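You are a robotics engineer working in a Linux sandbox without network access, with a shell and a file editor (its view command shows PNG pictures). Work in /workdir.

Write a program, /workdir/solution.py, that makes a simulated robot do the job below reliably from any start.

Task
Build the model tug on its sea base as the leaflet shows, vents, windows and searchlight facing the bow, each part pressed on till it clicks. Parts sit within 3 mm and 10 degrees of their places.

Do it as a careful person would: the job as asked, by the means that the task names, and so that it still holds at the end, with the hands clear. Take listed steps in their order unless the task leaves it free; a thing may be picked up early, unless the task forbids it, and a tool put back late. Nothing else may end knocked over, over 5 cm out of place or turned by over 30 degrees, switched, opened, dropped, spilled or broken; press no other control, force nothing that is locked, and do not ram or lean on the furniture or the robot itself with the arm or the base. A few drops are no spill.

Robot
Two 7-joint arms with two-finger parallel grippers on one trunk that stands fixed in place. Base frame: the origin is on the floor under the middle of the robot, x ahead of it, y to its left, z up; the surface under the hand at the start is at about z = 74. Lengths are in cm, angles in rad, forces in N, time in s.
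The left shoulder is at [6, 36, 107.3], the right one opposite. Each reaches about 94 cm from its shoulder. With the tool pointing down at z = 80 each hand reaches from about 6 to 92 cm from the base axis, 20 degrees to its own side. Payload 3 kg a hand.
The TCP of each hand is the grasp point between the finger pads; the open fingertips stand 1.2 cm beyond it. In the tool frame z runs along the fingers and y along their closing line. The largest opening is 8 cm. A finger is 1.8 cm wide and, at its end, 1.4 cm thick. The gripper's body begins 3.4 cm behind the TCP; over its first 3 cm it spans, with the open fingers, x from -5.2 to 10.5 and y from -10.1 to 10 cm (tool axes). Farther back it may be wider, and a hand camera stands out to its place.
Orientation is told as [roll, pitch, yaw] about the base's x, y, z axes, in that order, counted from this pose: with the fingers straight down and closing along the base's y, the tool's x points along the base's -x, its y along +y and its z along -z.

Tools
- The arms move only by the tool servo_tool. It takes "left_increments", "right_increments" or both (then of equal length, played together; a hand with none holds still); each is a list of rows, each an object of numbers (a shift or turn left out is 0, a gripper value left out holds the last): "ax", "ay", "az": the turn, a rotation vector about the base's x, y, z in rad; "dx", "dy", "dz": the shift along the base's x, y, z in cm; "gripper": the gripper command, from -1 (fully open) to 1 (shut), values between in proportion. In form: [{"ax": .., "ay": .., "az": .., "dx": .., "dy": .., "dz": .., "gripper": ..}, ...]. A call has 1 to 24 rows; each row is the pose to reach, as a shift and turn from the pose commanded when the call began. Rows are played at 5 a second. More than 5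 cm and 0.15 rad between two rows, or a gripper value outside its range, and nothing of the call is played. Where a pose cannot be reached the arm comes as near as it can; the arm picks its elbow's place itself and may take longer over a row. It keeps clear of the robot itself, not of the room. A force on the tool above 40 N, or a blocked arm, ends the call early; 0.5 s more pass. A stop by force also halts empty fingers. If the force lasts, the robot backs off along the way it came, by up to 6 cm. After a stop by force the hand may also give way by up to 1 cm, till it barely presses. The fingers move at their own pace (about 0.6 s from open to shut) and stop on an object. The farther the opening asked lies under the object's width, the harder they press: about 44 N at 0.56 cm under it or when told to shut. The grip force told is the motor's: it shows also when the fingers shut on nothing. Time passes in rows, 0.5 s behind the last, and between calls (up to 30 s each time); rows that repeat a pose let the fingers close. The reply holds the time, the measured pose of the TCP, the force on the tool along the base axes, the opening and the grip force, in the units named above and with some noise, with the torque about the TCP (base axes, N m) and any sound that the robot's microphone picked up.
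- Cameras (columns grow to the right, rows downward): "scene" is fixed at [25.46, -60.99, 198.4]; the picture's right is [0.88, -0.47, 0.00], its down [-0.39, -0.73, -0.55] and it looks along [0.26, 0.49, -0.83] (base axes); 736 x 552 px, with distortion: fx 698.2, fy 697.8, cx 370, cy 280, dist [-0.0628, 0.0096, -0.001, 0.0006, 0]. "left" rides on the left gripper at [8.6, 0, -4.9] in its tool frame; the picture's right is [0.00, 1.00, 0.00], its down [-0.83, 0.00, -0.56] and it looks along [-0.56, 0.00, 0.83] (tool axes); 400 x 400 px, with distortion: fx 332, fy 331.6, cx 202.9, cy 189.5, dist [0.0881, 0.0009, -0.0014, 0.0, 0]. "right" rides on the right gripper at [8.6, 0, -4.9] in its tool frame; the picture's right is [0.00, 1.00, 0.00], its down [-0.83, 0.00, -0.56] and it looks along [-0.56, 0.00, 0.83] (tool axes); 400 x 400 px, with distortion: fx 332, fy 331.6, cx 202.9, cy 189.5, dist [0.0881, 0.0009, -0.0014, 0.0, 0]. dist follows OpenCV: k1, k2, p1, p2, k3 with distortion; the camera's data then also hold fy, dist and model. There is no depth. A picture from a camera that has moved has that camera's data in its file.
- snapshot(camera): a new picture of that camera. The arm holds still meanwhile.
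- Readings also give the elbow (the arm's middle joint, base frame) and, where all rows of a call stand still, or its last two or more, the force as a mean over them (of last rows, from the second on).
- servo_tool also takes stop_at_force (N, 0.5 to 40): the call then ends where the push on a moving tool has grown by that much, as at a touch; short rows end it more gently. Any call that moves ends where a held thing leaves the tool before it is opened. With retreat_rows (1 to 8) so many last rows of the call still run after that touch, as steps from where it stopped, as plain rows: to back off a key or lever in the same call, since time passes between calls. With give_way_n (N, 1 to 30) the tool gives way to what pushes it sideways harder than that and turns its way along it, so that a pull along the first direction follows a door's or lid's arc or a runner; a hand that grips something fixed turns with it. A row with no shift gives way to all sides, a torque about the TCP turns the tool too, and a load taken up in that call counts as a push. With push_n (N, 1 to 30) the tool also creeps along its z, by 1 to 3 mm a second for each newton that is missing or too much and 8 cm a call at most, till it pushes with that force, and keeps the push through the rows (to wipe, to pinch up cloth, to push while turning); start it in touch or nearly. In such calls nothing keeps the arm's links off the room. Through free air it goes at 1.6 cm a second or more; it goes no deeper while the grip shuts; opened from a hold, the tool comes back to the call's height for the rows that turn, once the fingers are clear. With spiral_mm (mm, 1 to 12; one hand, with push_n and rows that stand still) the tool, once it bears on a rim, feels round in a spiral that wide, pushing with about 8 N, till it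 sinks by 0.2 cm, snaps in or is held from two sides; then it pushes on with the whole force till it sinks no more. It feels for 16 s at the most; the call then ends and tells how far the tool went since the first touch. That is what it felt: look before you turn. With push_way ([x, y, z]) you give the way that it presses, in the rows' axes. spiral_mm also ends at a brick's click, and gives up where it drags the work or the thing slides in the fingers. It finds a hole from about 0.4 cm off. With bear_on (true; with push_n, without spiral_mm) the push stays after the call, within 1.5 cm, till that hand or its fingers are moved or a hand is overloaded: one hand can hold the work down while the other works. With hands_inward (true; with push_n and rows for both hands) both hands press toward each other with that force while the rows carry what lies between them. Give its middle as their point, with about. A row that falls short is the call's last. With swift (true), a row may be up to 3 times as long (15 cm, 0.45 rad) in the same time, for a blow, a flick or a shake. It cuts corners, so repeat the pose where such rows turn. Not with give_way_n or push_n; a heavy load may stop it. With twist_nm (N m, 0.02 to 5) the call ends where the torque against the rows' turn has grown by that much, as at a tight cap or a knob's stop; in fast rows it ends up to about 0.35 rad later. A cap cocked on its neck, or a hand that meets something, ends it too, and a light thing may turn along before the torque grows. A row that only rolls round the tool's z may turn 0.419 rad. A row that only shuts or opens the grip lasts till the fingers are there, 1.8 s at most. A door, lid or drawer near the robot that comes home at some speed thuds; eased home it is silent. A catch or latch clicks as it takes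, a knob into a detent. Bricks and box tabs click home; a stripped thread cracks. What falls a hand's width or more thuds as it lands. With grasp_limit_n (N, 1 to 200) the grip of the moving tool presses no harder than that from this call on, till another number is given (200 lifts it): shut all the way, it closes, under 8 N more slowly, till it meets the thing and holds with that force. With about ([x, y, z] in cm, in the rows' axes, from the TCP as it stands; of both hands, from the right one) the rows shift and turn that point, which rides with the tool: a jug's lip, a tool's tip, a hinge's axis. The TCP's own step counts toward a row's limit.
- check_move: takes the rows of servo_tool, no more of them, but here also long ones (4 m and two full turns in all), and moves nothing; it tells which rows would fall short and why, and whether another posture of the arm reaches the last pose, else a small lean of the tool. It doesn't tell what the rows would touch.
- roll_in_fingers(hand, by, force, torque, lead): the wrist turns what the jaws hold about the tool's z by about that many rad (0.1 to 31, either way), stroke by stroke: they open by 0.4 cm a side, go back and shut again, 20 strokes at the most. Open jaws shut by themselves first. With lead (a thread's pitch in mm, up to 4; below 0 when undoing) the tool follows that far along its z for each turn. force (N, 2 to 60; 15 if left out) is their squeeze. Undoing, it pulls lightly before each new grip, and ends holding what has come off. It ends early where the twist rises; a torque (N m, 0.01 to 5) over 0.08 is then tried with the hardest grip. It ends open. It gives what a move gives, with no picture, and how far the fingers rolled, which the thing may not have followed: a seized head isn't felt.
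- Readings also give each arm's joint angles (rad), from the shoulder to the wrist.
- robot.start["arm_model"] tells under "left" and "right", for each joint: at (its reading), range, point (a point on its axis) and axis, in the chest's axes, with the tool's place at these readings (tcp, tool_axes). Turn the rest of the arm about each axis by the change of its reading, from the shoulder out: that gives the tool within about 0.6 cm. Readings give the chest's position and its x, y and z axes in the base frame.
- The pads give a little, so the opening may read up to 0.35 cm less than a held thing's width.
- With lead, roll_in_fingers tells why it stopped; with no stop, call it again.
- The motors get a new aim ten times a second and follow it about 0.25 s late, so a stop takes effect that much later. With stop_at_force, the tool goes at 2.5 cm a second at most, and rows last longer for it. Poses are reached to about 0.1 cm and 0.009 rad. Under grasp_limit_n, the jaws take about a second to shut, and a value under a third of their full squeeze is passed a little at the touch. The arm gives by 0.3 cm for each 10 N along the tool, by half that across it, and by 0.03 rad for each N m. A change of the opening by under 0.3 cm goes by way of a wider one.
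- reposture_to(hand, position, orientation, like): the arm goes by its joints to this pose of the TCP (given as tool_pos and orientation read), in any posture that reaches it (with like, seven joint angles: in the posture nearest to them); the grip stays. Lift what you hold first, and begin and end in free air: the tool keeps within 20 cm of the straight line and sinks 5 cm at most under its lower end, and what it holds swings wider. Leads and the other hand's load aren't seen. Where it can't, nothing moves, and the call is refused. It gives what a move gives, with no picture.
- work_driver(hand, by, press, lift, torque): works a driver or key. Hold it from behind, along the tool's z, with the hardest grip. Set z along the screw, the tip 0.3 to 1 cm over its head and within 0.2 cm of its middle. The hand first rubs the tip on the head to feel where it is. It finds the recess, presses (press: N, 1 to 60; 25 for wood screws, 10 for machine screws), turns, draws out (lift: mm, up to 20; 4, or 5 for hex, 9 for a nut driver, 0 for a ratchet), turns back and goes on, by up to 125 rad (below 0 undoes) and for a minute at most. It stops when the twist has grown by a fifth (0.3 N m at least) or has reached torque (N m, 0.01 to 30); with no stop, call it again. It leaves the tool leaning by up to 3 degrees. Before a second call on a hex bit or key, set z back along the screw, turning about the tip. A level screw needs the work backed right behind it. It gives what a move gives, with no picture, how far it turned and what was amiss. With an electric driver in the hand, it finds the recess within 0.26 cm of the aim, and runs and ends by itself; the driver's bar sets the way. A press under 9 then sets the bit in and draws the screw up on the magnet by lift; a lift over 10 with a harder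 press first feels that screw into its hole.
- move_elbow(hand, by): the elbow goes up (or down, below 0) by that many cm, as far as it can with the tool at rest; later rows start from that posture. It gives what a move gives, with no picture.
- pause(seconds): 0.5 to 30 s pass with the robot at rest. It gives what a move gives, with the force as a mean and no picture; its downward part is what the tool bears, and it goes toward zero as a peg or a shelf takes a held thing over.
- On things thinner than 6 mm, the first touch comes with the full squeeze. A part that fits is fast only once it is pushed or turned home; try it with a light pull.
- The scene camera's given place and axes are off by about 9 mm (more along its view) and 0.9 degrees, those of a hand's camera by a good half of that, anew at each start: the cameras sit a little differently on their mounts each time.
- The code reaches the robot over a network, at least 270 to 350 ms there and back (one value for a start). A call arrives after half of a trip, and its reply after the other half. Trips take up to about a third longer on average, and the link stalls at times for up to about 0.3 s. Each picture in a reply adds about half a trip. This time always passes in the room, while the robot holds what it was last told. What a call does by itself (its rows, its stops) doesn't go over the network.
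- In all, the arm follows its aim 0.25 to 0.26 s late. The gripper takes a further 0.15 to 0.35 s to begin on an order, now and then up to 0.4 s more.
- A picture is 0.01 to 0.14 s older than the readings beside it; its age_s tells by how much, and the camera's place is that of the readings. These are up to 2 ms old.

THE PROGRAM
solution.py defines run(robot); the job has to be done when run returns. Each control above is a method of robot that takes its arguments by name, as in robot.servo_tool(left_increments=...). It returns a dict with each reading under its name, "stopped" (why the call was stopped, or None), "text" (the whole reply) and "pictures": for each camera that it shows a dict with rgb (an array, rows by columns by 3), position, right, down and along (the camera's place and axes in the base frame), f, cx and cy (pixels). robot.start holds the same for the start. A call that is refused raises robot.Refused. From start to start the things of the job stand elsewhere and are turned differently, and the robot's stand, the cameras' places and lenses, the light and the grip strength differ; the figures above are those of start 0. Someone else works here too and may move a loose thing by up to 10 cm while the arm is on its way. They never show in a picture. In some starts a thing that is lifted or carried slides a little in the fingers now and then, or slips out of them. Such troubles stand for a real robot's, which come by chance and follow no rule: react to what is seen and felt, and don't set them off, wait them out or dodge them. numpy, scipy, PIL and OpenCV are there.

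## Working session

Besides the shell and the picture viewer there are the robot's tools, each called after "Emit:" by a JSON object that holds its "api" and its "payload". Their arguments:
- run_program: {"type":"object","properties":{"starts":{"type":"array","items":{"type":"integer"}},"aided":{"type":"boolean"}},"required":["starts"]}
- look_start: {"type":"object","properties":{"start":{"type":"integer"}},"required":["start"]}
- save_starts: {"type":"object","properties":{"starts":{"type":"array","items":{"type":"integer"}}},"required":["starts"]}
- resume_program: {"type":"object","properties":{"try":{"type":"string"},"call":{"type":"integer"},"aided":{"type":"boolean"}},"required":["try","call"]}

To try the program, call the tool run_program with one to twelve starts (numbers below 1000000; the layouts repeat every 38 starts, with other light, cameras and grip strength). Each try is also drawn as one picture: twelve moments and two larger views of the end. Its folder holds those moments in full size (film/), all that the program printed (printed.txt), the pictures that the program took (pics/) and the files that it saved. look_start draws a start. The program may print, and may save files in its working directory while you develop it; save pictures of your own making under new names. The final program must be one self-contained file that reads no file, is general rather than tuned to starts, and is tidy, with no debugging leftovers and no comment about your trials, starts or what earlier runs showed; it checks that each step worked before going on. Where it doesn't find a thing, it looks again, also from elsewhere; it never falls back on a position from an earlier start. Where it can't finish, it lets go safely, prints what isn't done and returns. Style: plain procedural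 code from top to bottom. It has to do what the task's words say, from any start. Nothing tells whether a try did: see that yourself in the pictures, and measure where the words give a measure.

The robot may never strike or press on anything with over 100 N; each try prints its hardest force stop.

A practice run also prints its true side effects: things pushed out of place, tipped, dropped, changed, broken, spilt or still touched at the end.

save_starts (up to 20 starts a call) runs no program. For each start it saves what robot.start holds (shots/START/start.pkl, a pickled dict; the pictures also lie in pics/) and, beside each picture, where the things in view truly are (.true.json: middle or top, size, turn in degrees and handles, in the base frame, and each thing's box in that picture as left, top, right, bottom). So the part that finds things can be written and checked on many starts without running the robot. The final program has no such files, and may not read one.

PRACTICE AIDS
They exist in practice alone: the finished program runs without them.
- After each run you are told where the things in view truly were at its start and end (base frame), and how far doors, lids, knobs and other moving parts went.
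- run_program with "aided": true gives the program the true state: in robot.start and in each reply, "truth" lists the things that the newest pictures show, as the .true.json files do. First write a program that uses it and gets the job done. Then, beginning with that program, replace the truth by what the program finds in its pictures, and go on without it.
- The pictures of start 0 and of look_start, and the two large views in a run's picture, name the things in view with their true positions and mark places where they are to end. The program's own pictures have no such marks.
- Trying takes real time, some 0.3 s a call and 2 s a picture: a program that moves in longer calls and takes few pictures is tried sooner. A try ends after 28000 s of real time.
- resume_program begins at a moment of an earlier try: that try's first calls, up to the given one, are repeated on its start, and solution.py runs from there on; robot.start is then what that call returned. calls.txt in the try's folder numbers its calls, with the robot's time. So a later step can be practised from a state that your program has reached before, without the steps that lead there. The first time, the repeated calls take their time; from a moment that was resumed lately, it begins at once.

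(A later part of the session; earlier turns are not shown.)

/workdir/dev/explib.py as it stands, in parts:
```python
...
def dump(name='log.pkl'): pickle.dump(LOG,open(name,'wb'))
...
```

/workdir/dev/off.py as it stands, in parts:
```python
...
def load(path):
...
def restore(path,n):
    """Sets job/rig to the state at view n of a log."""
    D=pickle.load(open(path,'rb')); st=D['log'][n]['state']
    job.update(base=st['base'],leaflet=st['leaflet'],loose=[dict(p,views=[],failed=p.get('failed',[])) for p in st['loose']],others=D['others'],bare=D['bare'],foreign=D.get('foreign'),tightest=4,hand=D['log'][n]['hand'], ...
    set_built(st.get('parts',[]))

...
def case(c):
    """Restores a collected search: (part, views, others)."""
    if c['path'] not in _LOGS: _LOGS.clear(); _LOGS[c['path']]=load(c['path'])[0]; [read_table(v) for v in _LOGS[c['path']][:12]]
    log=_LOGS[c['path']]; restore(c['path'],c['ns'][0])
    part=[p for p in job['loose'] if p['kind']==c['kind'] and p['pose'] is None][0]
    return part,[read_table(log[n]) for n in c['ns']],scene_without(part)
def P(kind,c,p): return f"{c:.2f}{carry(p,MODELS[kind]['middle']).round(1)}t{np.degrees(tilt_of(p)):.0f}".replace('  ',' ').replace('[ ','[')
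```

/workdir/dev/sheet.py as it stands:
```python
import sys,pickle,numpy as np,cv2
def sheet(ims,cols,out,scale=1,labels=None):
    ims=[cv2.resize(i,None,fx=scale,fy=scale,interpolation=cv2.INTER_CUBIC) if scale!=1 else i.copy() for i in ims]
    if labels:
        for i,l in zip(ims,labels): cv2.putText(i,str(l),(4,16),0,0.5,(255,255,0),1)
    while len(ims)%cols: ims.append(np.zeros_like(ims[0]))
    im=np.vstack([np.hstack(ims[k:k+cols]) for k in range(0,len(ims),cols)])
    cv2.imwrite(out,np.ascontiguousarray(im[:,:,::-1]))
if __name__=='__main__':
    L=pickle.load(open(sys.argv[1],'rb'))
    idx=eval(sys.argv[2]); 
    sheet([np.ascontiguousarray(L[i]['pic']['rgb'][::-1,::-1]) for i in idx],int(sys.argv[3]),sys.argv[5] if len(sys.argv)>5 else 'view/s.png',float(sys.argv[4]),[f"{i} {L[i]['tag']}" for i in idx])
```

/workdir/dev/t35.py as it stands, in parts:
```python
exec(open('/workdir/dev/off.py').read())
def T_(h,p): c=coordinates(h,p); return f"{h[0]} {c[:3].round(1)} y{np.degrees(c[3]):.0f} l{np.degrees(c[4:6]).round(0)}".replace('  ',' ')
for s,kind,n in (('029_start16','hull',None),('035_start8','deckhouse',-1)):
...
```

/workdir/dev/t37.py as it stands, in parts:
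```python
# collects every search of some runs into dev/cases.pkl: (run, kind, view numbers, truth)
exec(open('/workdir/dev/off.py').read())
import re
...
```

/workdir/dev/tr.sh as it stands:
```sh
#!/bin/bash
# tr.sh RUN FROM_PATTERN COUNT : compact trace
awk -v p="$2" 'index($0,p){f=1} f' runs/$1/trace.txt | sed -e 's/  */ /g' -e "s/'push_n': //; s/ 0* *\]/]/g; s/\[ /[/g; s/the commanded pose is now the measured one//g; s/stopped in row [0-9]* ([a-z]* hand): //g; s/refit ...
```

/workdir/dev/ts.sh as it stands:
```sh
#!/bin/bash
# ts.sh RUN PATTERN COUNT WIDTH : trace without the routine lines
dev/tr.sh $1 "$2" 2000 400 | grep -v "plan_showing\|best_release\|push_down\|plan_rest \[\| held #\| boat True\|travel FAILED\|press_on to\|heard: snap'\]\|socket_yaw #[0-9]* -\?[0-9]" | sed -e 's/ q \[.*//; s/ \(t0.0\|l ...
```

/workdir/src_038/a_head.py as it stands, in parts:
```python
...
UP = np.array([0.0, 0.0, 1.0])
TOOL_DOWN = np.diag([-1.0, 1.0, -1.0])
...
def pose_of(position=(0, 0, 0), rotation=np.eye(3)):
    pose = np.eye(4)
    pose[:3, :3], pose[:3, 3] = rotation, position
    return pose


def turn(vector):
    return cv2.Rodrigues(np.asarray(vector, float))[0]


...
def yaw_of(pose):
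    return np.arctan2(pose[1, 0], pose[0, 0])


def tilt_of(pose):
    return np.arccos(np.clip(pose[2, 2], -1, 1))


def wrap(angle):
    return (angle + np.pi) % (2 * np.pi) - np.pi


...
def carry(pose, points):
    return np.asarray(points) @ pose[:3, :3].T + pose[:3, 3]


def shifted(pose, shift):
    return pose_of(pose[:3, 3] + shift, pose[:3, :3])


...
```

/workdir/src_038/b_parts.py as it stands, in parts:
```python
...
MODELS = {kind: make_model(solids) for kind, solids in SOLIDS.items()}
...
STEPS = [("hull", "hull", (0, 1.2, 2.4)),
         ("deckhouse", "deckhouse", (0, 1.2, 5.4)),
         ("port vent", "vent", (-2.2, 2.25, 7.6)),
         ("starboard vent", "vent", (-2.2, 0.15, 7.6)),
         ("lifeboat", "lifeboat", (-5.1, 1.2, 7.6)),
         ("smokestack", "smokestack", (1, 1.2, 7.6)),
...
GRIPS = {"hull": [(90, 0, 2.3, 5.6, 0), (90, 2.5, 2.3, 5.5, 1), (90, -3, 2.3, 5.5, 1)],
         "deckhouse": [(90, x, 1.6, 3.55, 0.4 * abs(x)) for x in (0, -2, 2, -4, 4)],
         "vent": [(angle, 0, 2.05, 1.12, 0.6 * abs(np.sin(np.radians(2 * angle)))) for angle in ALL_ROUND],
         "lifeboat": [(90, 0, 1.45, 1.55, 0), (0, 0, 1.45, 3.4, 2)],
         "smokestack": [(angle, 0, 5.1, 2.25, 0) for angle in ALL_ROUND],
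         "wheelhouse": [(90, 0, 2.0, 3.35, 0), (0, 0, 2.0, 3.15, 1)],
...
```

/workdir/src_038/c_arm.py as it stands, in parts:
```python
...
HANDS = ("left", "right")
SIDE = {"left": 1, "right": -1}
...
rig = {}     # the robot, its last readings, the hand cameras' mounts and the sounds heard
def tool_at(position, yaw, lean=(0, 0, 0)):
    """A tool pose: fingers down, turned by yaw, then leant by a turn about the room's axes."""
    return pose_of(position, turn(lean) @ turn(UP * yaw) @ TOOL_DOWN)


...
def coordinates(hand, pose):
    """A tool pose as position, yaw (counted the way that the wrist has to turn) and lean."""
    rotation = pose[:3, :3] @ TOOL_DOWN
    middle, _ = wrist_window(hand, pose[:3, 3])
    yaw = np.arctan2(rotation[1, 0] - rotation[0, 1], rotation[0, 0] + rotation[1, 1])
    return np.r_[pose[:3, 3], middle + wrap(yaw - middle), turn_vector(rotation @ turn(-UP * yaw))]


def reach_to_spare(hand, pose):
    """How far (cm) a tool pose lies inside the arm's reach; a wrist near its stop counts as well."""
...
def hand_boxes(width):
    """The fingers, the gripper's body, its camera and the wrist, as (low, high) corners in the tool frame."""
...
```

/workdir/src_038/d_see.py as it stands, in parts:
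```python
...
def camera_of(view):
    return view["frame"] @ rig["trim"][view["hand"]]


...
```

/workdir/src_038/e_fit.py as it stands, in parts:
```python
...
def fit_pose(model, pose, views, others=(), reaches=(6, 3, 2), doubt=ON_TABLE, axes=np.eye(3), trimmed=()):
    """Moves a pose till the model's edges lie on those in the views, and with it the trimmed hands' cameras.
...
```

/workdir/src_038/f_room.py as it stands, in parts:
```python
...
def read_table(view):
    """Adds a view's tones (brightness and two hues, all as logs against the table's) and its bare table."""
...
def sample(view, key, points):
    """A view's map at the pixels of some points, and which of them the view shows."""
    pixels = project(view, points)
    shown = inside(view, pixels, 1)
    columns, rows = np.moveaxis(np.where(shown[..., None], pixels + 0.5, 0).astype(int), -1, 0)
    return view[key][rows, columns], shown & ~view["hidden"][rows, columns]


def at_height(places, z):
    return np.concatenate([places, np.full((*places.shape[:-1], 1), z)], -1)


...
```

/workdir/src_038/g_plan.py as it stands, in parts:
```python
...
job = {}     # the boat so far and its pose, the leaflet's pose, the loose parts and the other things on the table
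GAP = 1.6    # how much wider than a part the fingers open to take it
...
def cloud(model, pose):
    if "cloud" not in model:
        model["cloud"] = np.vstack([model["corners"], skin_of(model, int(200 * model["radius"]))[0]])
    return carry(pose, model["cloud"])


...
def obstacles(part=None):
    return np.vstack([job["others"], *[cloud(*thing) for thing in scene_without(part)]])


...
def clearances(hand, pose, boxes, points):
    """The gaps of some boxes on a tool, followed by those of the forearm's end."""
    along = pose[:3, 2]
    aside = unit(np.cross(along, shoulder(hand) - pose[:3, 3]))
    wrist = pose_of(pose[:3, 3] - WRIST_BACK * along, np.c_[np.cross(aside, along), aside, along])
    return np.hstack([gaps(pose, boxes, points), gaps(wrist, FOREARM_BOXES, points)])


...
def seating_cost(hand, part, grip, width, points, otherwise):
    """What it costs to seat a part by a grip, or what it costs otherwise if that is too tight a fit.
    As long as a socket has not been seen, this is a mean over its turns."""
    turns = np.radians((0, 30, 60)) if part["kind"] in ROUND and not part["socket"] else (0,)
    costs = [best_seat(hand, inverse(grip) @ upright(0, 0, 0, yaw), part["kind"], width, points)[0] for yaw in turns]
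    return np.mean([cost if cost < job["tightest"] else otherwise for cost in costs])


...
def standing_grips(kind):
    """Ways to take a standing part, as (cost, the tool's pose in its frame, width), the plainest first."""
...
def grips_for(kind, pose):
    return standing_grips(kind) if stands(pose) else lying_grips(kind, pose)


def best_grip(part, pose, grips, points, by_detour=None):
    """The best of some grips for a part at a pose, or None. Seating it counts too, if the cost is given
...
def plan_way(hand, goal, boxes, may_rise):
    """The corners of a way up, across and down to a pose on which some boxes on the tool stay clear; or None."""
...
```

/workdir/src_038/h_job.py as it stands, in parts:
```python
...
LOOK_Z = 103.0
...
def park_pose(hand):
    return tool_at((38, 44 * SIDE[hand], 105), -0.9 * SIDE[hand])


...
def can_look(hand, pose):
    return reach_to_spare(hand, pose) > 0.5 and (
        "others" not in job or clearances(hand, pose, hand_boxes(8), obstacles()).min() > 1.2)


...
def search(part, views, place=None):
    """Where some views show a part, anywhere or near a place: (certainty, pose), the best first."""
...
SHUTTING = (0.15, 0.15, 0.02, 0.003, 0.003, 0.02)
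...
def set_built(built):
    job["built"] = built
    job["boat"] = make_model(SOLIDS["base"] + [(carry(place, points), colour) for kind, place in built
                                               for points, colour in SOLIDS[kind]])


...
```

```bash
cd /workdir && dev/ts.sh 038_start0 "== wheelh" 42
```

```text
861 fit_part =========== wheelhouse
861 grasp [52.8 26.0 74.] y102.8 left cost 0.5 w3.3 [52.8 26.0 76.] y-77
882 recheck True #73 share 0.5 cert 0.6 [52.8 26.0 74.] y102.4 | err [0.0 0.0 0.0] y-0.6 tilt 0
900 > servo l {} [61.5, 11.2, 92.7] F [0.7, -0.2, 0.3] w 4.3 ['heard: thud']
902 DEV SLIP wheelhouse [61.5 11.2 92.7] y-165 on base [1.2 4.9 18.7] w 0.0
902 move short left [64.4 6.7 92.6] y-193 at [61.5 11.2 92.7] y-165
902 press_on False
906 seek wheelhouse
958 search wheelhouse 0.1[51. 10. 82.]t160 0.1[51. 9. 82.]t160 0.1[51. 10. 82.]t160
1004 search wheelhouse 0.0[53. 10. 79.]t0 0.0[53. 10. 79.]t0 0.0[53. 9. 79.]t0
1034 search wheelhouse 0.0[51. 11. 81.]t90 0.0[52. 11. 82.]t155 0.0[71. -11. 76.]t90
1096 search wheelhouse 0.3[91. -14. 76.]t90 0.3[90. -14. 76.]t90 0.3[91. -14. 76.]t90
1131 search wheelhouse 0.4[90. -12. 74.]t0 0.2[90. -14. 76.]t90 0.2[88. -13. 76.]t90
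1131 seek [90.3 -12.3 74.] y90.0 | err [2.3 -52.6 -0.0] y152.0 tilt 90
1131 plan_drag None
1131 seek wheelhouse
1186 search wheelhouse 0.1[52. 10. 82.]t160 0.1[52. 9. 82.]t155 0.1[52. 9. 82.]t155
1222 search wheelhouse 0.1[53. 10. 79.]t0 0.1[53. 10. 79.]t0 0.0[52. 11. 82.]t160
1248 search wheelhouse 0.0[72. -8. 76.]t90 0.0[52. 11. 82.]t155 0.0[71. -11. 76.]t90
1310 search wheelhouse 0.1[68. -38. 74.]t0 0.1[68. -44. 74.]t0 0.1[68. -43. 74.]t0
1353 search wheelhouse 0.1[68. -43. 74.]t0 0.1[68. -37. 74.]t0 0.1[68. -43. 74.]t0
1382 search wheelhouse 0.1[68. -48. 74.]t0 0.1[68. -48. 74.]t0 0.1[68. -48. 74.]t0
1453 search wheelhouse 0.2[51. 10. 82.]t155 0.2[52. 9. 82.]t155 0.2[51. 10. 82.]t155
1498 search wheelhouse 0.0[51. 11. 82.]t155 0.0[53. 10. 79.]t0 0.0[53. 9. 79.]t0
1537 search wheelhouse 0.0[53. 11. 82.]t160 0.0[54. 11. 82.]t160 0.0[53. 11. 82.]t155
1597 search wheelhouse 0.4[88. 42. 76.]t90 0.3[87. 42. 76.]t90 0.3[87. 42. 76.]t90
1640 search wheelhouse 0.6[88. 42. 76.]t90 0.3[88. 42. 76.]t90 0.3[88. 42. 76.]t90
1640 seek [87.6 41.7 75.5] y-79.8 t90.1 | err [0.0 -0.0 -0.0] y-17.8 tilt 90
1640 grasp [87.6 41.7 75.5] y-79.8 t90.1 left cost 14.9 w3.1 [87.8 40.2 75.9] y-166 l[6. -23.]
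1660 recheck True #159 share 0.5 cert 0.6 [87.6 41.7 75.5] y-79.6 t90.1 | err [-0.0 -0.0 -0.0] y-17.6 tilt 90
1670 put_down wheelhouse
1684 seek wheelhouse
1702 search wheelhouse 0.6[60. 24. 76.]t90 0.6[60. 24. 76.]t90 0.6[60. 24. 76.]t90
1724 search wheelhouse 0.6[60. 24. 76.]t90 0.3[60. 24. 76.]t90 0.3[57. 24. 76.]t90
1724 seek [59.5 23.6 75.6] y76.4 t90.0 | err [0.0 0.0 -0.0] y0.4 tilt 90
1724 grasp [59.5 23.6 75.6] y76.4 t90.0 left cost 1.6 w3.1 [57.7 24.0 76.1] y-14 l[-3. -12.]
1737 recheck True #166 share 0.7 cert 0.6 [59.5 23.6 75.6] y75.9 t90.0 | err [0.0 0.0 -0.0] y-0.1 tilt 90
1747 put_down wheelhouse
1768 seek wheelhouse
1784 search wheelhouse 0.6[63. 24. 74.]t0 0.6[63. 24. 74.]t0 0.6[63. 24. 74.]t0
1808 search wheelhouse 0.6[63. 24. 74.]t0 0.6[63. 24. 74.]t0 0.6[63. 24. 74.]t0
1808 seek [62.5 23.5 74.] y120.4 | err [0.0 0.0 0.0] y-0.6 tilt 0
```

```bash
cd /workdir && cat > dev/seeks.sh <<'EOF'
#!/bin/bash
# seeks.sh RUN : the seeks that took more than two searches, failed or were wrong
for d in runs/$1_start*; do awk -v d=${d#runs/} '
/ seek [a-z]/{n=0; k=$4; t0=$2; s=""} / search -> /{n++; s=s" "substr($6,2,3)}
/ seek -> /{tot++; l=$0; sub(/.*seek -> /,"",l); gsub(/  */," ",l); e=l; sub(/.*err \[/,"",e); split(e,a," "); bad=(a[1]^2+a[2]^2+a[3]^2>0.16); if(n>2||bad||l~/None/) print d, $1, k, s, substr(l,1,84)}' $d/trace.txt; done
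EOF
chmod +x dev/seeks.sh; dev/seeks.sh 038; grep -h " seek -> " runs/038_start*/trace.txt | wc -l;  dev/ts.sh 038_start17 "== buoy" 14
```

```text
038_start0 369 wheelhouse  .17 .09 .07 .33 .44 [ 90.33 -12.37 74. ] y90.0 t0.0 | err [ 2.33 -52.66 -0.04] y152.0 tilt 90
038_start0 522 wheelhouse  .15 .10 .07 .11 .11 .14 .25 .09 .06 .48 .61 [87.64 41.76 75.57] y-79.8 t90.1 | err [ 0.01 -0.06 -0.02] y-17.8 tilt 90
038_start11 381 smokestack  .10 .07 .37 .07 .39 .17 .20 .15 .09 None 
038_start16 272 vent  .39 .30 .86 .82 [ 81.08 -21.57 74.68] y-126.1 t90.0 | err [-0. -0.15 -0.02] y-96.1 tilt 91
038_start16 549 roof  .20 .21 .14 .81 .76 [49.01 30.78 74. ] y44.6 t0.0 | err [ 0.11 -0.02 0.02] y0.6 tilt 0
038_start18 316 lifeboat  .00 .42 .51 [41.15 28.48 75.33] y-172.0 t180.0 | err [ 0.05 -0.02 0.07] y-0.0 tilt 180
038_start18 645 mast  .29 .14 .17 .14 .29 .14 .47 .32 [58.08 23.04 77.95] y51.3 t107.2 | err [ 0.04 -0.17 0.22] y1.3 tilt 110
038_start3 400 mast  .10 .11 .07 .12 .05 .14 .07 None 
038_start3 623 winch  .35 .14 .08 .29 .20 .15 .10 .00 .13 .11 None 
038_start8 519 roof  .22 .08 .65 .55 [58.36 8.16 75.9 ] y90.1 t143.7 | err [ 0.73 0.06 -1. ] y-179.9 tilt 28
80
2000 fit_part =========== buoy
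2000 grasp [62.0 25.5 74.] y-120.2 left cost 5.6 w2.3 [62.0 25.5 75.6] y-45 l[-16. -15.]
2023 recheck True #165 share 0.9 cert 0.6 [62.0 25.5 74.] y-120.2 | err [0.0 0.0 -0.0] y-31.2 tilt 0
2062 > servo l {} [66.4, 11.3, 93.6] F [0.4, -0.5, -1.2] w 3.2 ['heard: thud']
2064 DEV SLIP buoy [66.4 11.3 93.6] y-8 l[-68. 1.] on base [14.1 -1.7 19.6] w 0.0
2064 move short left [62.7 7.3 93.5] y-207 l[10. 20.] at [66.4 11.3 93.6] y-8 l[-68. 1.]
2064 press_on False
2070 seek buoy
2103 Traceback (most recent call last):
File "solution.py", line 1958, in run
try: _run(_Robot(robot))
~~~~^^^^^^^^^^^^^^^
File "solution.py", line 1817, in run
build()
```

```bash
cd /workdir && dev/ts.sh 038_start5 "== hull" 34 140; dev/ts.sh 038_start18 "== lifeb" 32 140 | grep -v search
```

```text
67 184 fit_part =========== hull
73 205 grasp [78.6 4.1 74.] y97.7 left cost 1.1 w5.6 [78.6 4.1 76.3] y-82 l[1. -8.]
76 212 recheck True #29 share 0.5 cert 0.5 [78.6 4.1 74.] y97.7 | err [0.1 -0. -0.0] y-0.3 tilt 0
81 224 > servo l {} [78.6, 4.0, 79.2] F [-0.1, -0.7, -0.5] w 0.0 the held thing left the tool;  ['the held thing left the tool; ']
81 224 move short left [78.7 4.0 79.2] y-82 l[1. -8.] at [78.6 4.0 79.2] y-82 l[1. -8.]
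83 228 seek hull
90 241 search hull 0.5[79. 4. 74.]t0 0.5[79. 4. 74.]t0 0.4[79. 2. 74.]t0
97 285 search hull 0.5[79. 4. 74.]t0 0.5[79. 4. 74.]t0 0.5[79. 4. 74.]t0
97 285 seek [78.9 4.1 74.] y97.6 | err [0.0 0.0 -0.0] y-0.4 tilt 0
314 grasp [78.9 4.1 74.] y97.6 left cost 1.2 w5.6 [78.9 4.1 76.3] y-82 l[1. -8.]
321 recheck False #38 share 0.1 cert 0.0 None 
329 grasp False w7.9
329 seek hull
343 search hull 0.5[83. -1. 74.]t0 0.5[83. -1. 74.]t0 0.5[83. -1. 74.]t0
391 search hull 0.5[83. -1. 74.]t0 0.5[83. -1. 74.]t0 0.5[83. -1. 74.]t0
391 seek [82.8 -1.1 74.] y97.9 | err [0.1 0.0 -0.0] y-0.1 tilt 0
426 grasp [82.8 -1.1 74.] y97.9 left cost 5.1 w5.5 [82.4 1.3 76.7] y-81 l[-9. -16.]
433 recheck False #46 share 0.3 cert 0.0 None 
441 grasp False w7.9
441 seek hull
455 search hull 0.5[83. -1. 74.]t0 0.5[83. -1. 74.]t0 0.5[83. -1. 74.]t0
495 search hull 0.5[83. -1. 74.]t0 0.5[83. -1. 74.]t0 0.5[83. -1. 74.]t0
495 seek [82.8 -1.1 74.] y97.9 | err [0.1 0.0 -0.0] y-0.1 tilt 0
535 grasp [82.8 -1.1 74.] y97.9 left cost 7.2 w5.5 [82.4 1.3 76.7] y-81 l[-9. -16.]
543 recheck False #54 share 0.4 cert 0.0 None 
553 grasp False w7.9
553 seek hull
567 search hull 0.5[83. -1. 74.]t0 0.5[83. -1. 74.]t0 0.5[83. -1. 74.]t0
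612 search hull 0.5[83. -1. 74.]t0 0.5[83. -1. 74.]t0 0.5[83. -1. 74.]t0
612 seek [82.8 -1.1 74.] y98.0 | err [0.1 0.0 -0.0] y-0.0 tilt 0
612 plan_drag right [83.2 -2.6 79.1] y35 l[13. -19.] way [-4. 0. 0.]
665 seek hull
679 search hull 0.5[79. -1. 74.]t0 0.5[79. -1. 74.]t0 0.5[79. -1. 74.]t0
724 search hull 0.5[79. -1. 74.]t0 0.5[79. -1. 74.]t0 0.5[79. -1. 74.]t0
620 fit_part =========== lifeboat
620 grasp [71.9 -4.6 74.] y-29.4 right cost 0.7 w1.5 [71.9 -4.6 75.4] y-29
633 recheck True #68 share 0.9 cert 0.4 [71.9 -4.6 74.] y-28.8 | err [0.0 -0.0 0.0] y0.2 tilt 0
643 > servo r {} [71.9, -4.7, 78.4] F [0.6, -0.4, 1.1] w 0.0 the held thing left the tool;  ['the held thing left the tool; ']
643 move short right [72.0 -4.7 78.5] y-29 at [71.9 -4.7 78.4] y-29
647 seek lifeboat
683 seek [70.7 -3.5 74.6] y135.7 t85.0 | err [0.0 -0.0 0.0] y-0.3 tilt 85
683 grasp [70.7 -3.5 74.6] y135.7 t85.0 left cost 2.4 w3.3 [71.3 -3.0 75.8] y-134 l[-6. 11.]
708 recheck True #76 share 0.3 cert 0.5 [70.7 -3.5 74.6] y135.6 t85.0 | err [0.0 -0.0 0.0] y-0.4 tilt 85
718 put_down lifeboat
726 > servo l {} [47.4, 37.9, 85.6] F [-1.1, 0.3, -0.7] w 0.0 the held thing left the tool;  ['heard: thud', 'the held thing left the tool; 
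726 move short left [47.5 37.9 85.8] y-180 l[-0. -45.] at [47.4 37.9 85.6] y-180 l[-0. -45.]
732 seek lifeboat
738 move short left [38.2 48.5 97.6] y-49 l[-4. -4.] at [43.5 40.1 97.6] y-153 l[-1. -36.]
740 move short left [33.3 37.2 97.6] y3 l[0. -6.] at [43.5 40.1 97.6] y-153 l[-1. -36.]
745 move short left [39.1 26.5 97.6] y54 l[5. -3.] at [42.4 36.8 97.6] y-101 l[21. -22.]
839 seek [41.1 28.4 75.3] y-172.0 t180.0 | err [0.0 -0.0 0.0] y-0.0 tilt 180
839 grasp [41.1 28.4 75.3] y-172.0 t180.0 left cost 11.0 w3.2 [41.1 28.5 75.5] y-82 l[-12. -2.]
857 recheck True #92 share 0.9 cert 0.5 [41.1 28.4 75.3] y-172.0 t180.0 | err [0.0 -0.0 0.0] y0.0 tilt 180
867 put_down lifeboat
886 seek lifeboat
924 seek [47.3 37.3 74.6] y120.5 t85.0 | err [0.0 0.0 0.0] y-0.5 tilt 85
924 grasp [47.3 37.3 74.6] y120.5 t85.0 left cost 1.5 w3.3 [48.1 37.6 75.8] y-149 l[-3. 12.]
944 recheck True #99 share 0.3 cert 0.4 [47.3 37.3 74.6] y120.6 t85.0 | err [0.0 0.0 0.0] y-0.4 tilt 85
954 put_down lifeboat
```

```bash
cd /workdir && cat > dev/t44.py <<'EOF'
exec(open('/workdir/dev/off.py').read())
def tl(h,p): c=coordinates(h,p); return f"{c[:3].round(1)} y{np.degrees(c[3]):.0f} l{np.degrees(c[4:6]).round(0)}".replace('  ',' ')
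cases=pickle.load(open('dev/cases.pkl','rb'))
c=[c for c in cases if 'start18' in c['path'] and c['kind']=='mast'][7]
part,views,others=case(c); job['seat']=STEPS[8][2]; part.update(pressed=False,last=np.zeros(3))
f=search(part,views,np.array(c['truth']['centre'])); part['pose']=f[0][1]; print(P('mast',*f[0]))
plan=best_grip(part,part['pose'],grips_for('mast',part['pose']),obstacles(part),0); hand=plan['hand']; tool=part['pose']@plan['grip']
top=cloud(MODELS['mast'],part['pose'])[:,2].max()-tool[2,3]; goal=tool@pose_of((0,0,(top+3.5)/tool[2,2])); print(tl(hand,tool),tl(hand,goal),top)
rig['pose']={h:park_pose(h) for h in HANDS}
for w in (8,plan['width']+GAP):
    print(w,clearances(hand,goal,hand_boxes(w),obstacles()).min(1).round(1),reach_to_spare(hand,goal),plan_way(hand,goal,hand_boxes(w),True) is None)
for dz in range(0,16,3): print(dz,clearances(hand,shifted(goal,dz*UP),hand_boxes(8),obstacles())[0].round(1))
EOF
OPENBLAS_NUM_THREADS=1 python3 dev/t44.py
```

```text
0.32[62. 20.6 76.5]t107
[62.1 20.6 76.9] y-31 l[26. 43.] [67.7 17.2 82.4] y-31 l[26. 43.] 1.99181759752463
8 [2.  6.9] -2.478748187577679 True
2.2369391025142478 [2.  6.9] -2.478748187577679 True
0 [2. 2. 2. 2. 2. 2. 2. 2. 2. 2. 2. 2. 2. 2.]
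3 [2. 2. 2. 2. 2. 2. 2. 2. 2. 2. 2. 2. 2. 2.]
6 [2. 2. 2. 2. 2. 2. 2. 2. 2. 2. 2. 2. 2. 2.]
9 [2. 2. 2. 2. 2. 2. 2. 2. 2. 2. 2. 2. 2. 2.]
12 [2. 2. 2. 2. 2. 2. 2. 2. 2. 2. 2. 2. 2. 2.]
15 [2. 2. 2. 2. 2. 2. 2. 2. 2. 2. 2. 2. 2. 2.]
```

```bash
cd /workdir && for d in runs/03[578]_start*; do awk -v d=${d#runs/} '/=========== /{k=$NF} k=="vent" && /refit_held/{e=$0; sub(/.*\] y/,"",e); split(e,a," "); p=h; h=a[1]} k=="vent" && /recheck -> True/{e=$0; sub(/.*\] y/,"",e); split(e,a," "); r=a[1]} k=="vent" && /push_down ->/{n++} /press_on to/{n=0} k=="vent" && /press_on -> True/{printf "%s/%s/%s(%d) ", r,p,h,n}' $d/trace.txt; done | fold -w 200; echo; dev/ts.sh 038_start12 "== lifeb" 16 150; ls runs/038_start12
```

```text
1.2/-4.0/-4.1(4) -0.6/2.1/1.9(5) -1.6/-1.8/-2.0(3) 0.3/0.1/-0.1(1) -0.5/-0.2/-0.6(1) 1.4/4.4/5.3(1) 2.8/0.0/-0.6(1) 1.0/0.9/0.9(1) 1.1/-0.1/-0.2(1) -3.6/-2.5/-2.0(1) 0.8/-1.4/-2.0(3) 3.1/4.6/5.4(1) 1.
8/1.4/1.7(3) 0.6/3.9/3.6(1) 0.9/-0.1/0.8(1) -3.7/-1.7/-1.4(1) -1.3/-4.4/-4.1(1) 2.2/4.4/4.2(1) 0.0/-3.3/-3.4(1) -8.5/-5.8/-4.2(1) -0.2/-2.4/-2.1(1) 0.3/2.5/2.2(1) 2.1/0.1/0.1(1) -2.3/1.5/2.0(1) 1.6/-0
.8/-1.5(1) 3.8/5.8/6.5(1) 1.3/-0.6/-0.4(1) -1.5/2.4/4.0(1) 0.3/-2.6/-2.8(1) 0.0/-0.2/0.2(5) 0.8/-2.3/-3.2(1) -0.6/0.3/-0.2(1) -1.4/-5.7/-7.5(1) 2.3/-0.8/-0.6(1) -1.5/2.3/2.0(1) 3.6/7.9/8.5(1) 0.9/-1.1
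/-1.7(1) 2.4/2.5/2.6(1) 1.0/-0.3/-0.4(3) -1.5/-0.6/-0.5(2) 1.0/1.0/1.0(1) -3.0/-1.4/-0.6(1) -0.5/-2.4/-3.1(1) 0.8/0.7/2.6(1) 0.6/-2.4/-2.5(3) 3.1/5.1/6.6(1) -1.9/-0.7/-0.9(1) -0.7/-4.7/-5.4(5) 0.8/0.6
/0.4(3) -1.3/0.8/1.3(1) -2.6/-5.0/-6.0(1) -1.3/-0.6/0.1(1) 
625 fit_part =========== lifeboat
625 grasp [50.0 -23.5 74.] y-102.0 right cost 0.7 w1.5 [50.0 -23.5 75.4] y78
634 recheck True #64 share 0.9 cert 0.5 [50.1 -23.5 74.] y-101.6 | err [-0.1 0.0 0.0] y0.4 tilt 0
661 press_on True
663 > servo r {} [43.9, 5.0, 82.9] F [-0.8, 0.4, 1.6] w 2.6 ['heard: pop']
665 fit_part True
682 touch lifeboat 0.0 open 1
698 touch deckhouse 0.0 open 1
718 touch hull 0.0 open 0
718 fit_part =========== smokestack
718 grasp [59.3 -21.1 74.] y-0.4 right cost 1.6 w2.2 [59.3 -21.1 79.1] y90
756 recheck True #67 share 0.9 cert 0.5 [59.4 -21.1 74.] y-0.4 | err [-0.1 -0. 0.0] y1.6 tilt 0
826 press_on True
830 fit_part True
830 fit_part =========== wheelhouse
830 grasp [64.7 44.3 74.] y144.6 left cost 3.6 w3.3 [64.7 44.3 76.] y-35 l[7. -5.]
calls.txt
film
film.png
log.pkl
pics
printed.txt
solution.py
trace.txt
```

```bash
cd /workdir && cat > dev/t45.py <<'EOF'
# collects the in-hand views of standing vents
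exec(open('/workdir/dev/off.py').read())
out=[]
for path in sorted(glob.glob('runs/03[578]_start*/log.pkl')):
    log,T=load(path)
    for n,v in enumerate(log):
        part=[p for p in v['state']['loose'] if p['held'] is not None]
        if v['tag'] in('pick_up','line_up') and part and part[0]['kind']=='vent':
            pose=v['tool']@part[0]['held']; ts=[t for t in v['truth'] or [] if t['name']=='cowl vent' and np.linalg.norm(carry(pose,MODELS['vent']['middle'])-t['centre'])<0.7]
            if ts: out.append(dict(path=path,n=n,v={k:x for k,x in v.items() if k not in('state','truth')},pose=pose,t=ts[0],trim=rig['trim'],tag=v['tag'],base=v['state']['base'],parts=v['state']['parts']))
pickle.dump(out,open('dev/vents.pkl','wb')); print(len(out))
EOF
cat > dev/t46.py <<'EOF'
exec(open('/workdir/dev/off.py').read())
V=pickle.load(open('dev/vents.pkl','rb'))
def err(c,p): return np.degrees(wrap(yaw_of(p)-np.radians(c['t']['yaw'])))
def run_(model,tag,d):
    E=[]
    for c in V:
        if c['tag']!=tag: continue
        rig['trim']=c['trim']; job['base']=c['base']; set_built(c['parts']); v=dict(c['v'])
        p,s=fit_pose(model,c['pose'],[v],[(job['boat'],job['base'])],(12,6,3,2),(*SHUTTING[:5],d),turn(UP*yaw_of(v['tool'])))
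        E.append((err(c,c['pose']),err(c,p),s,np.degrees(wrap(yaw_of(c['pose'])-yaw_of(v['tool'])))))
    return np.array(E)
if __name__=='__main__':
  for tag in('pick_up','line_up'):
    for d in (0.02,0.06,0.2):
        E=run_(MODELS['vent'],tag,d); print(tag,d,len(E),'before',np.sqrt((E[:,0]**2).mean()).round(1),'after',np.sqrt((E[:,1]**2).mean()).round(1),'max',np.abs(E[:,1]).max().round(1),'share',E[:,2].mean().round(2))
    if tag=='pick_up': print(' '.join(f"{e[3]:.0f}:{e[0]:.0f}/{e[1]:.0f}" for e in E[np.argsort(E[:,3])]))
EOF
OPENBLAS_NUM_THREADS=1 python3 dev/t45.py && OPENBLAS_NUM_THREADS=1 python3 dev/t46.py
```

```text
122
pick_up 0.02 69 before 3.3 after 3.2 max 14.0 share 0.6
pick_up 0.06 69 before 3.3 after 3.2 max 13.4 share 0.61
pick_up 0.2 69 before 3.3 after 4.0 max 10.6 share 0.63
-165:1/1 -165:-0/0 -150:-1/0 -135:1/1 -120:-3/-3 -120:-2/-1 -105:0/1 -105:-4/-4 -105:-3/-3 -105:-5/-5 -105:0/0 -105:-2/-2 -105:-7/-7 -105:-1/-1 -105:-1/-0 -90:0/0 -60:1/6 -45:1/6 -45:-2/7 -30:-3/-3 -15:-4/-5 0:0/-1 0:-2/-2 0:0/6 30:0/-4 30:14/11 45:1/-3 60:2/-10 75:-5/-9 75:-2/-2 75:-0/-1 75:-6/-2 75:-1/-0 75:-0/1 75:-2/-1 75:-1/-1 75:-1/-6 75:-2/-10 75:-3/-8 75:-4/-4 90:0/0 90:-1/-1 90:-0/0 90:2/2 90:-0/0 105:-1/-0 105:2/2 105:0/1 105:6/5 105:4/5 105:5/5 105:2/2 105:1/1 105:4/4 105:1/1 105:-1/-1 105:2/2 105:5/4 105:-1/-2 105:-1/-0 105:0/0 105:1/1 105:-2/-1 105:4/5 105:3/3 105:-6/-6 105:8/8 105:2/3 105:-2/-1
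line_up 0.02 53 before 3.2 after 3.2 max 8.5 share 0.49
line_up 0.06 53 before 3.2 after 3.2 max 8.5 share 0.49
line_up 0.2 53 before 3.2 after 3.9 max 12.0 share 0.52
```

```bash
cd /workdir && cat > dev/t47.py <<'EOF'
exec(open('/workdir/dev/off.py').read())
for run in ('038_start12','038_start5','038_start8','038_start2','038_start7','038_start18'):
    path=f'runs/{run}/log.pkl'; log,T=load(path)
    for nb in (2,3):
        n=[i for i,v in enumerate(log) if len(v['state'].get('parts',[]))==nb][0]; restore(path,n); job['seat']=STEPS[nb][2]
        part=[p for p in job['loose'] if p['kind']=='vent' and p['pose'] is not None][0]; pts=obstacles(part); row=[]
        for ang in (0,15,165,30,150,90):
            GRIPS['vent']=[(ang,0,2.05,1.12,0)]
            b=best_grip(part,part['pose'],standing_grips('vent'),pts,8)
            row.append('--' if b is None else f"{ang}:{b['cost']:.1f}({seating_cost(b['hand'],part,b['grip'],b['width'],pts,8):.1f} p{np.degrees(tilt_of(b['grip'][:3,:3]@TOOL_DOWN)):.0f})")
        print(run,nb,' '.join(row))
EOF
OPENBLAS_NUM_THREADS=1 python3 dev/t47.py; grep -h -A8 "== vent" runs/038_start*/trace.txt | grep "refit_held" | awk '{for(i=1;i<=NF;i++) if($i~/^w[0-9]/) printf "%s ",$i}'
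```

```text
038_start12 2 0:1.0(0.5 p11) 15:7.2(0.3 p11) 165:1.2(0.5 p0) 30:9.4(0.3 p0) 150:7.9(1.1 p0) 90:1.8(1.6 p0)
038_start12 3 0:0.8(0.4 p11) 15:1.0(0.5 p11) 165:0.4(0.3 p0) 30:8.1(8.0 p0) 150:1.1(0.6 p11) 90:8.1(8.0 p0)
038_start5 2 0:1.6(0.5 p11) 15:7.1(0.3 p11) 165:6.9(0.5 p22) 30:9.7(0.3 p42) -- 90:9.9(1.6 p0)
038_start5 3 0:1.7(0.7 p22) 15:1.3(0.5 p11) 165:8.3(1.1 p11) 30:8.9(8.0 p0) 150:11.6(2.3 p0) 90:8.6(8.0 p0)
038_start8 2 0:1.7(1.0 p0) 15:1.0(0.5 p0) 165:1.2(0.6 p0) 30:1.1(0.5 p0) 150:1.5(0.4 p11) 90:11.1(1.7 p0)
038_start8 3 0:1.1(0.4 p11) 15:1.2(0.5 p11) 165:0.6(0.3 p0) 30:5.0(3.5 p32) 150:1.3(0.6 p11) 90:8.3(8.0 p0)
038_start2 2 0:1.0(0.8 p0) 15:0.5(0.3 p0) 165:0.7(0.5 p0) 30:0.5(0.3 p0) 150:1.4(0.4 p11) --
038_start2 3 -- -- -- -- 150:17.9(8.0 p42) 90:8.6(8.0 p0)
038_start7 2 0:17.6(8.0 p11) -- 165:7.6(0.5 p11) 30:10.2(0.3 p0) 150:2.3(1.1 p0) --
w1.21 w1.2 w1.17 w1.17 w1.21 w1.2 w1.19 w1.17 w1.17 w1.2 w1.2 w1.23 w1.19 w1.18 w1.24 w1.22 w1.19 w1.19 w1.21 w1.2 w1.19 w1.19 w1.13 w1.18 w1.18 w1.2 w1.19 w1.22 w1.23 w1.21 w1.21 w1.19 w1.19 w1.21 w1.2 w1.2 w1.2 Traceback (most recent call last):
  File "/workdir/dev/t47.py", line 6, in <module>
    part=[p for p in job['loose'] if p['kind']=='vent' and p['pose'] is not None][0]; pts=obstacles(part); row=[]
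         ~~~~~~~~~~~~~~~~~~~~~~~~~~~~~~~~~~~~~~~~~~~~~~~~~~~~~~~~~~~~~~~~~~~~~~~~^^^
IndexError: list index out of range
```

```bash
cd /workdir && cat > dev/t48.py <<'EOF'
exec(open('/workdir/dev/off.py').read())
path='runs/038_start0/log.pkl'; log,T=load(path); restore(path,60); v0={h:read_table([v for v in log if v['hand']==h][2]) for h in HANDS}
G=np.moveaxis(np.mgrid[36:104:4,-64:65:4],0,-1)
def cover(vp,aside):
    n=0
    for hand in HANDS:
        for x,y,yaw in vp:
            tool=tool_at((x-3*aside,SIDE[hand]*(y+3*aside),LOOK_Z),SIDE[hand]*(yaw-0.3*aside))
            if not can_look(hand,tool): print('no',hand,x,y); continue
            v=dict(v0[hand],frame=tool@rig['mount'][hand]); P_=at_height(G,74.6)
            n=n+(sample(v,'bare',P_)[1]&(np.linalg.norm(P_-camera_of(v)[:3,3],axis=-1)<55))
    return n
A=[cover(*a) for a in eval(sys.argv[1])]
for i in range(len(G)-1,-1,-1): print(f"{G[i,0,0]:3d}",'  '.join(''.join(str(min(k,9)) if k else '.' for k in a[i,:15:-1]) for a in A))
EOF
OPENBLAS_NUM_THREADS=1 python3 dev/t48.py "[(SURVEY,1),(SURVEY,0),(SURVEY,-1),(SURVEY+OUTLOOKS,0),(SURVEY+[(48,53,-0.5),(66,46,0.1),(50,30,1.2)],0)]"
```

```text
100 ....1111111111111  ...11111112222222  ...11111112222322  ...11111112222222  ...22221112222222
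 96 ....1111222221122  ...11111122233322  ..111111332222222  ...11112222233322  11122222222233322
 92 ....1111122223222  ...11112223223332  ..111112333332222  ...11223333223332  11122223334223332
 88 ....1111122233322  ...11111333333322  ..111113333434222  ...12222444333322  11122222444333322
 84 ....1111122353432  ...11112334345322  ...11123334444322  ..122223445445322  11122323445345322
 80 ....1111244454442  ...11122344445322  ...11223555546432  11233343455545322  22233453454445322
 76 ...11133444445442  ....1333455565532  ....1333455667654  11223555566665532  22234666565565532
 72 ...12334465656542  ....2334456666654  ...13334456665566  11224556677776654  22335667776666654
 68 ....2344466666556  ..112345556666776  ....1334445555565  11234567778776776  22445678888666776
 64 ....1334455665756  ...11234445565544  .1111134444554445  11133456667675544  23344567767665544
 60 ....1333355545556  ...11233444445544  ..111124444444446  11133455666655544  13333455666545544
 56 ....2333344455544  ...11133444445543  ...11124444444442  11133355666645543  22233355666545543
 52 ....1333344455544  ....1233444445432  ...11122444443332  11113455666545432  22223455666445432
 48 ....1233344445522  ....1223344444432  ....1112244333322  .1112334565544432  12223445564444432
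 44 ....1222344445322  ....1113344444322  .....122233322322  ..112224444444322  .1223335554444322
 40 .....222244432222  .....111123331222  ......222122222..  ....1222123331222  .1112333223331222
 36 ........123331122  .................  ...........1.....  ......1..........  111111211........
```

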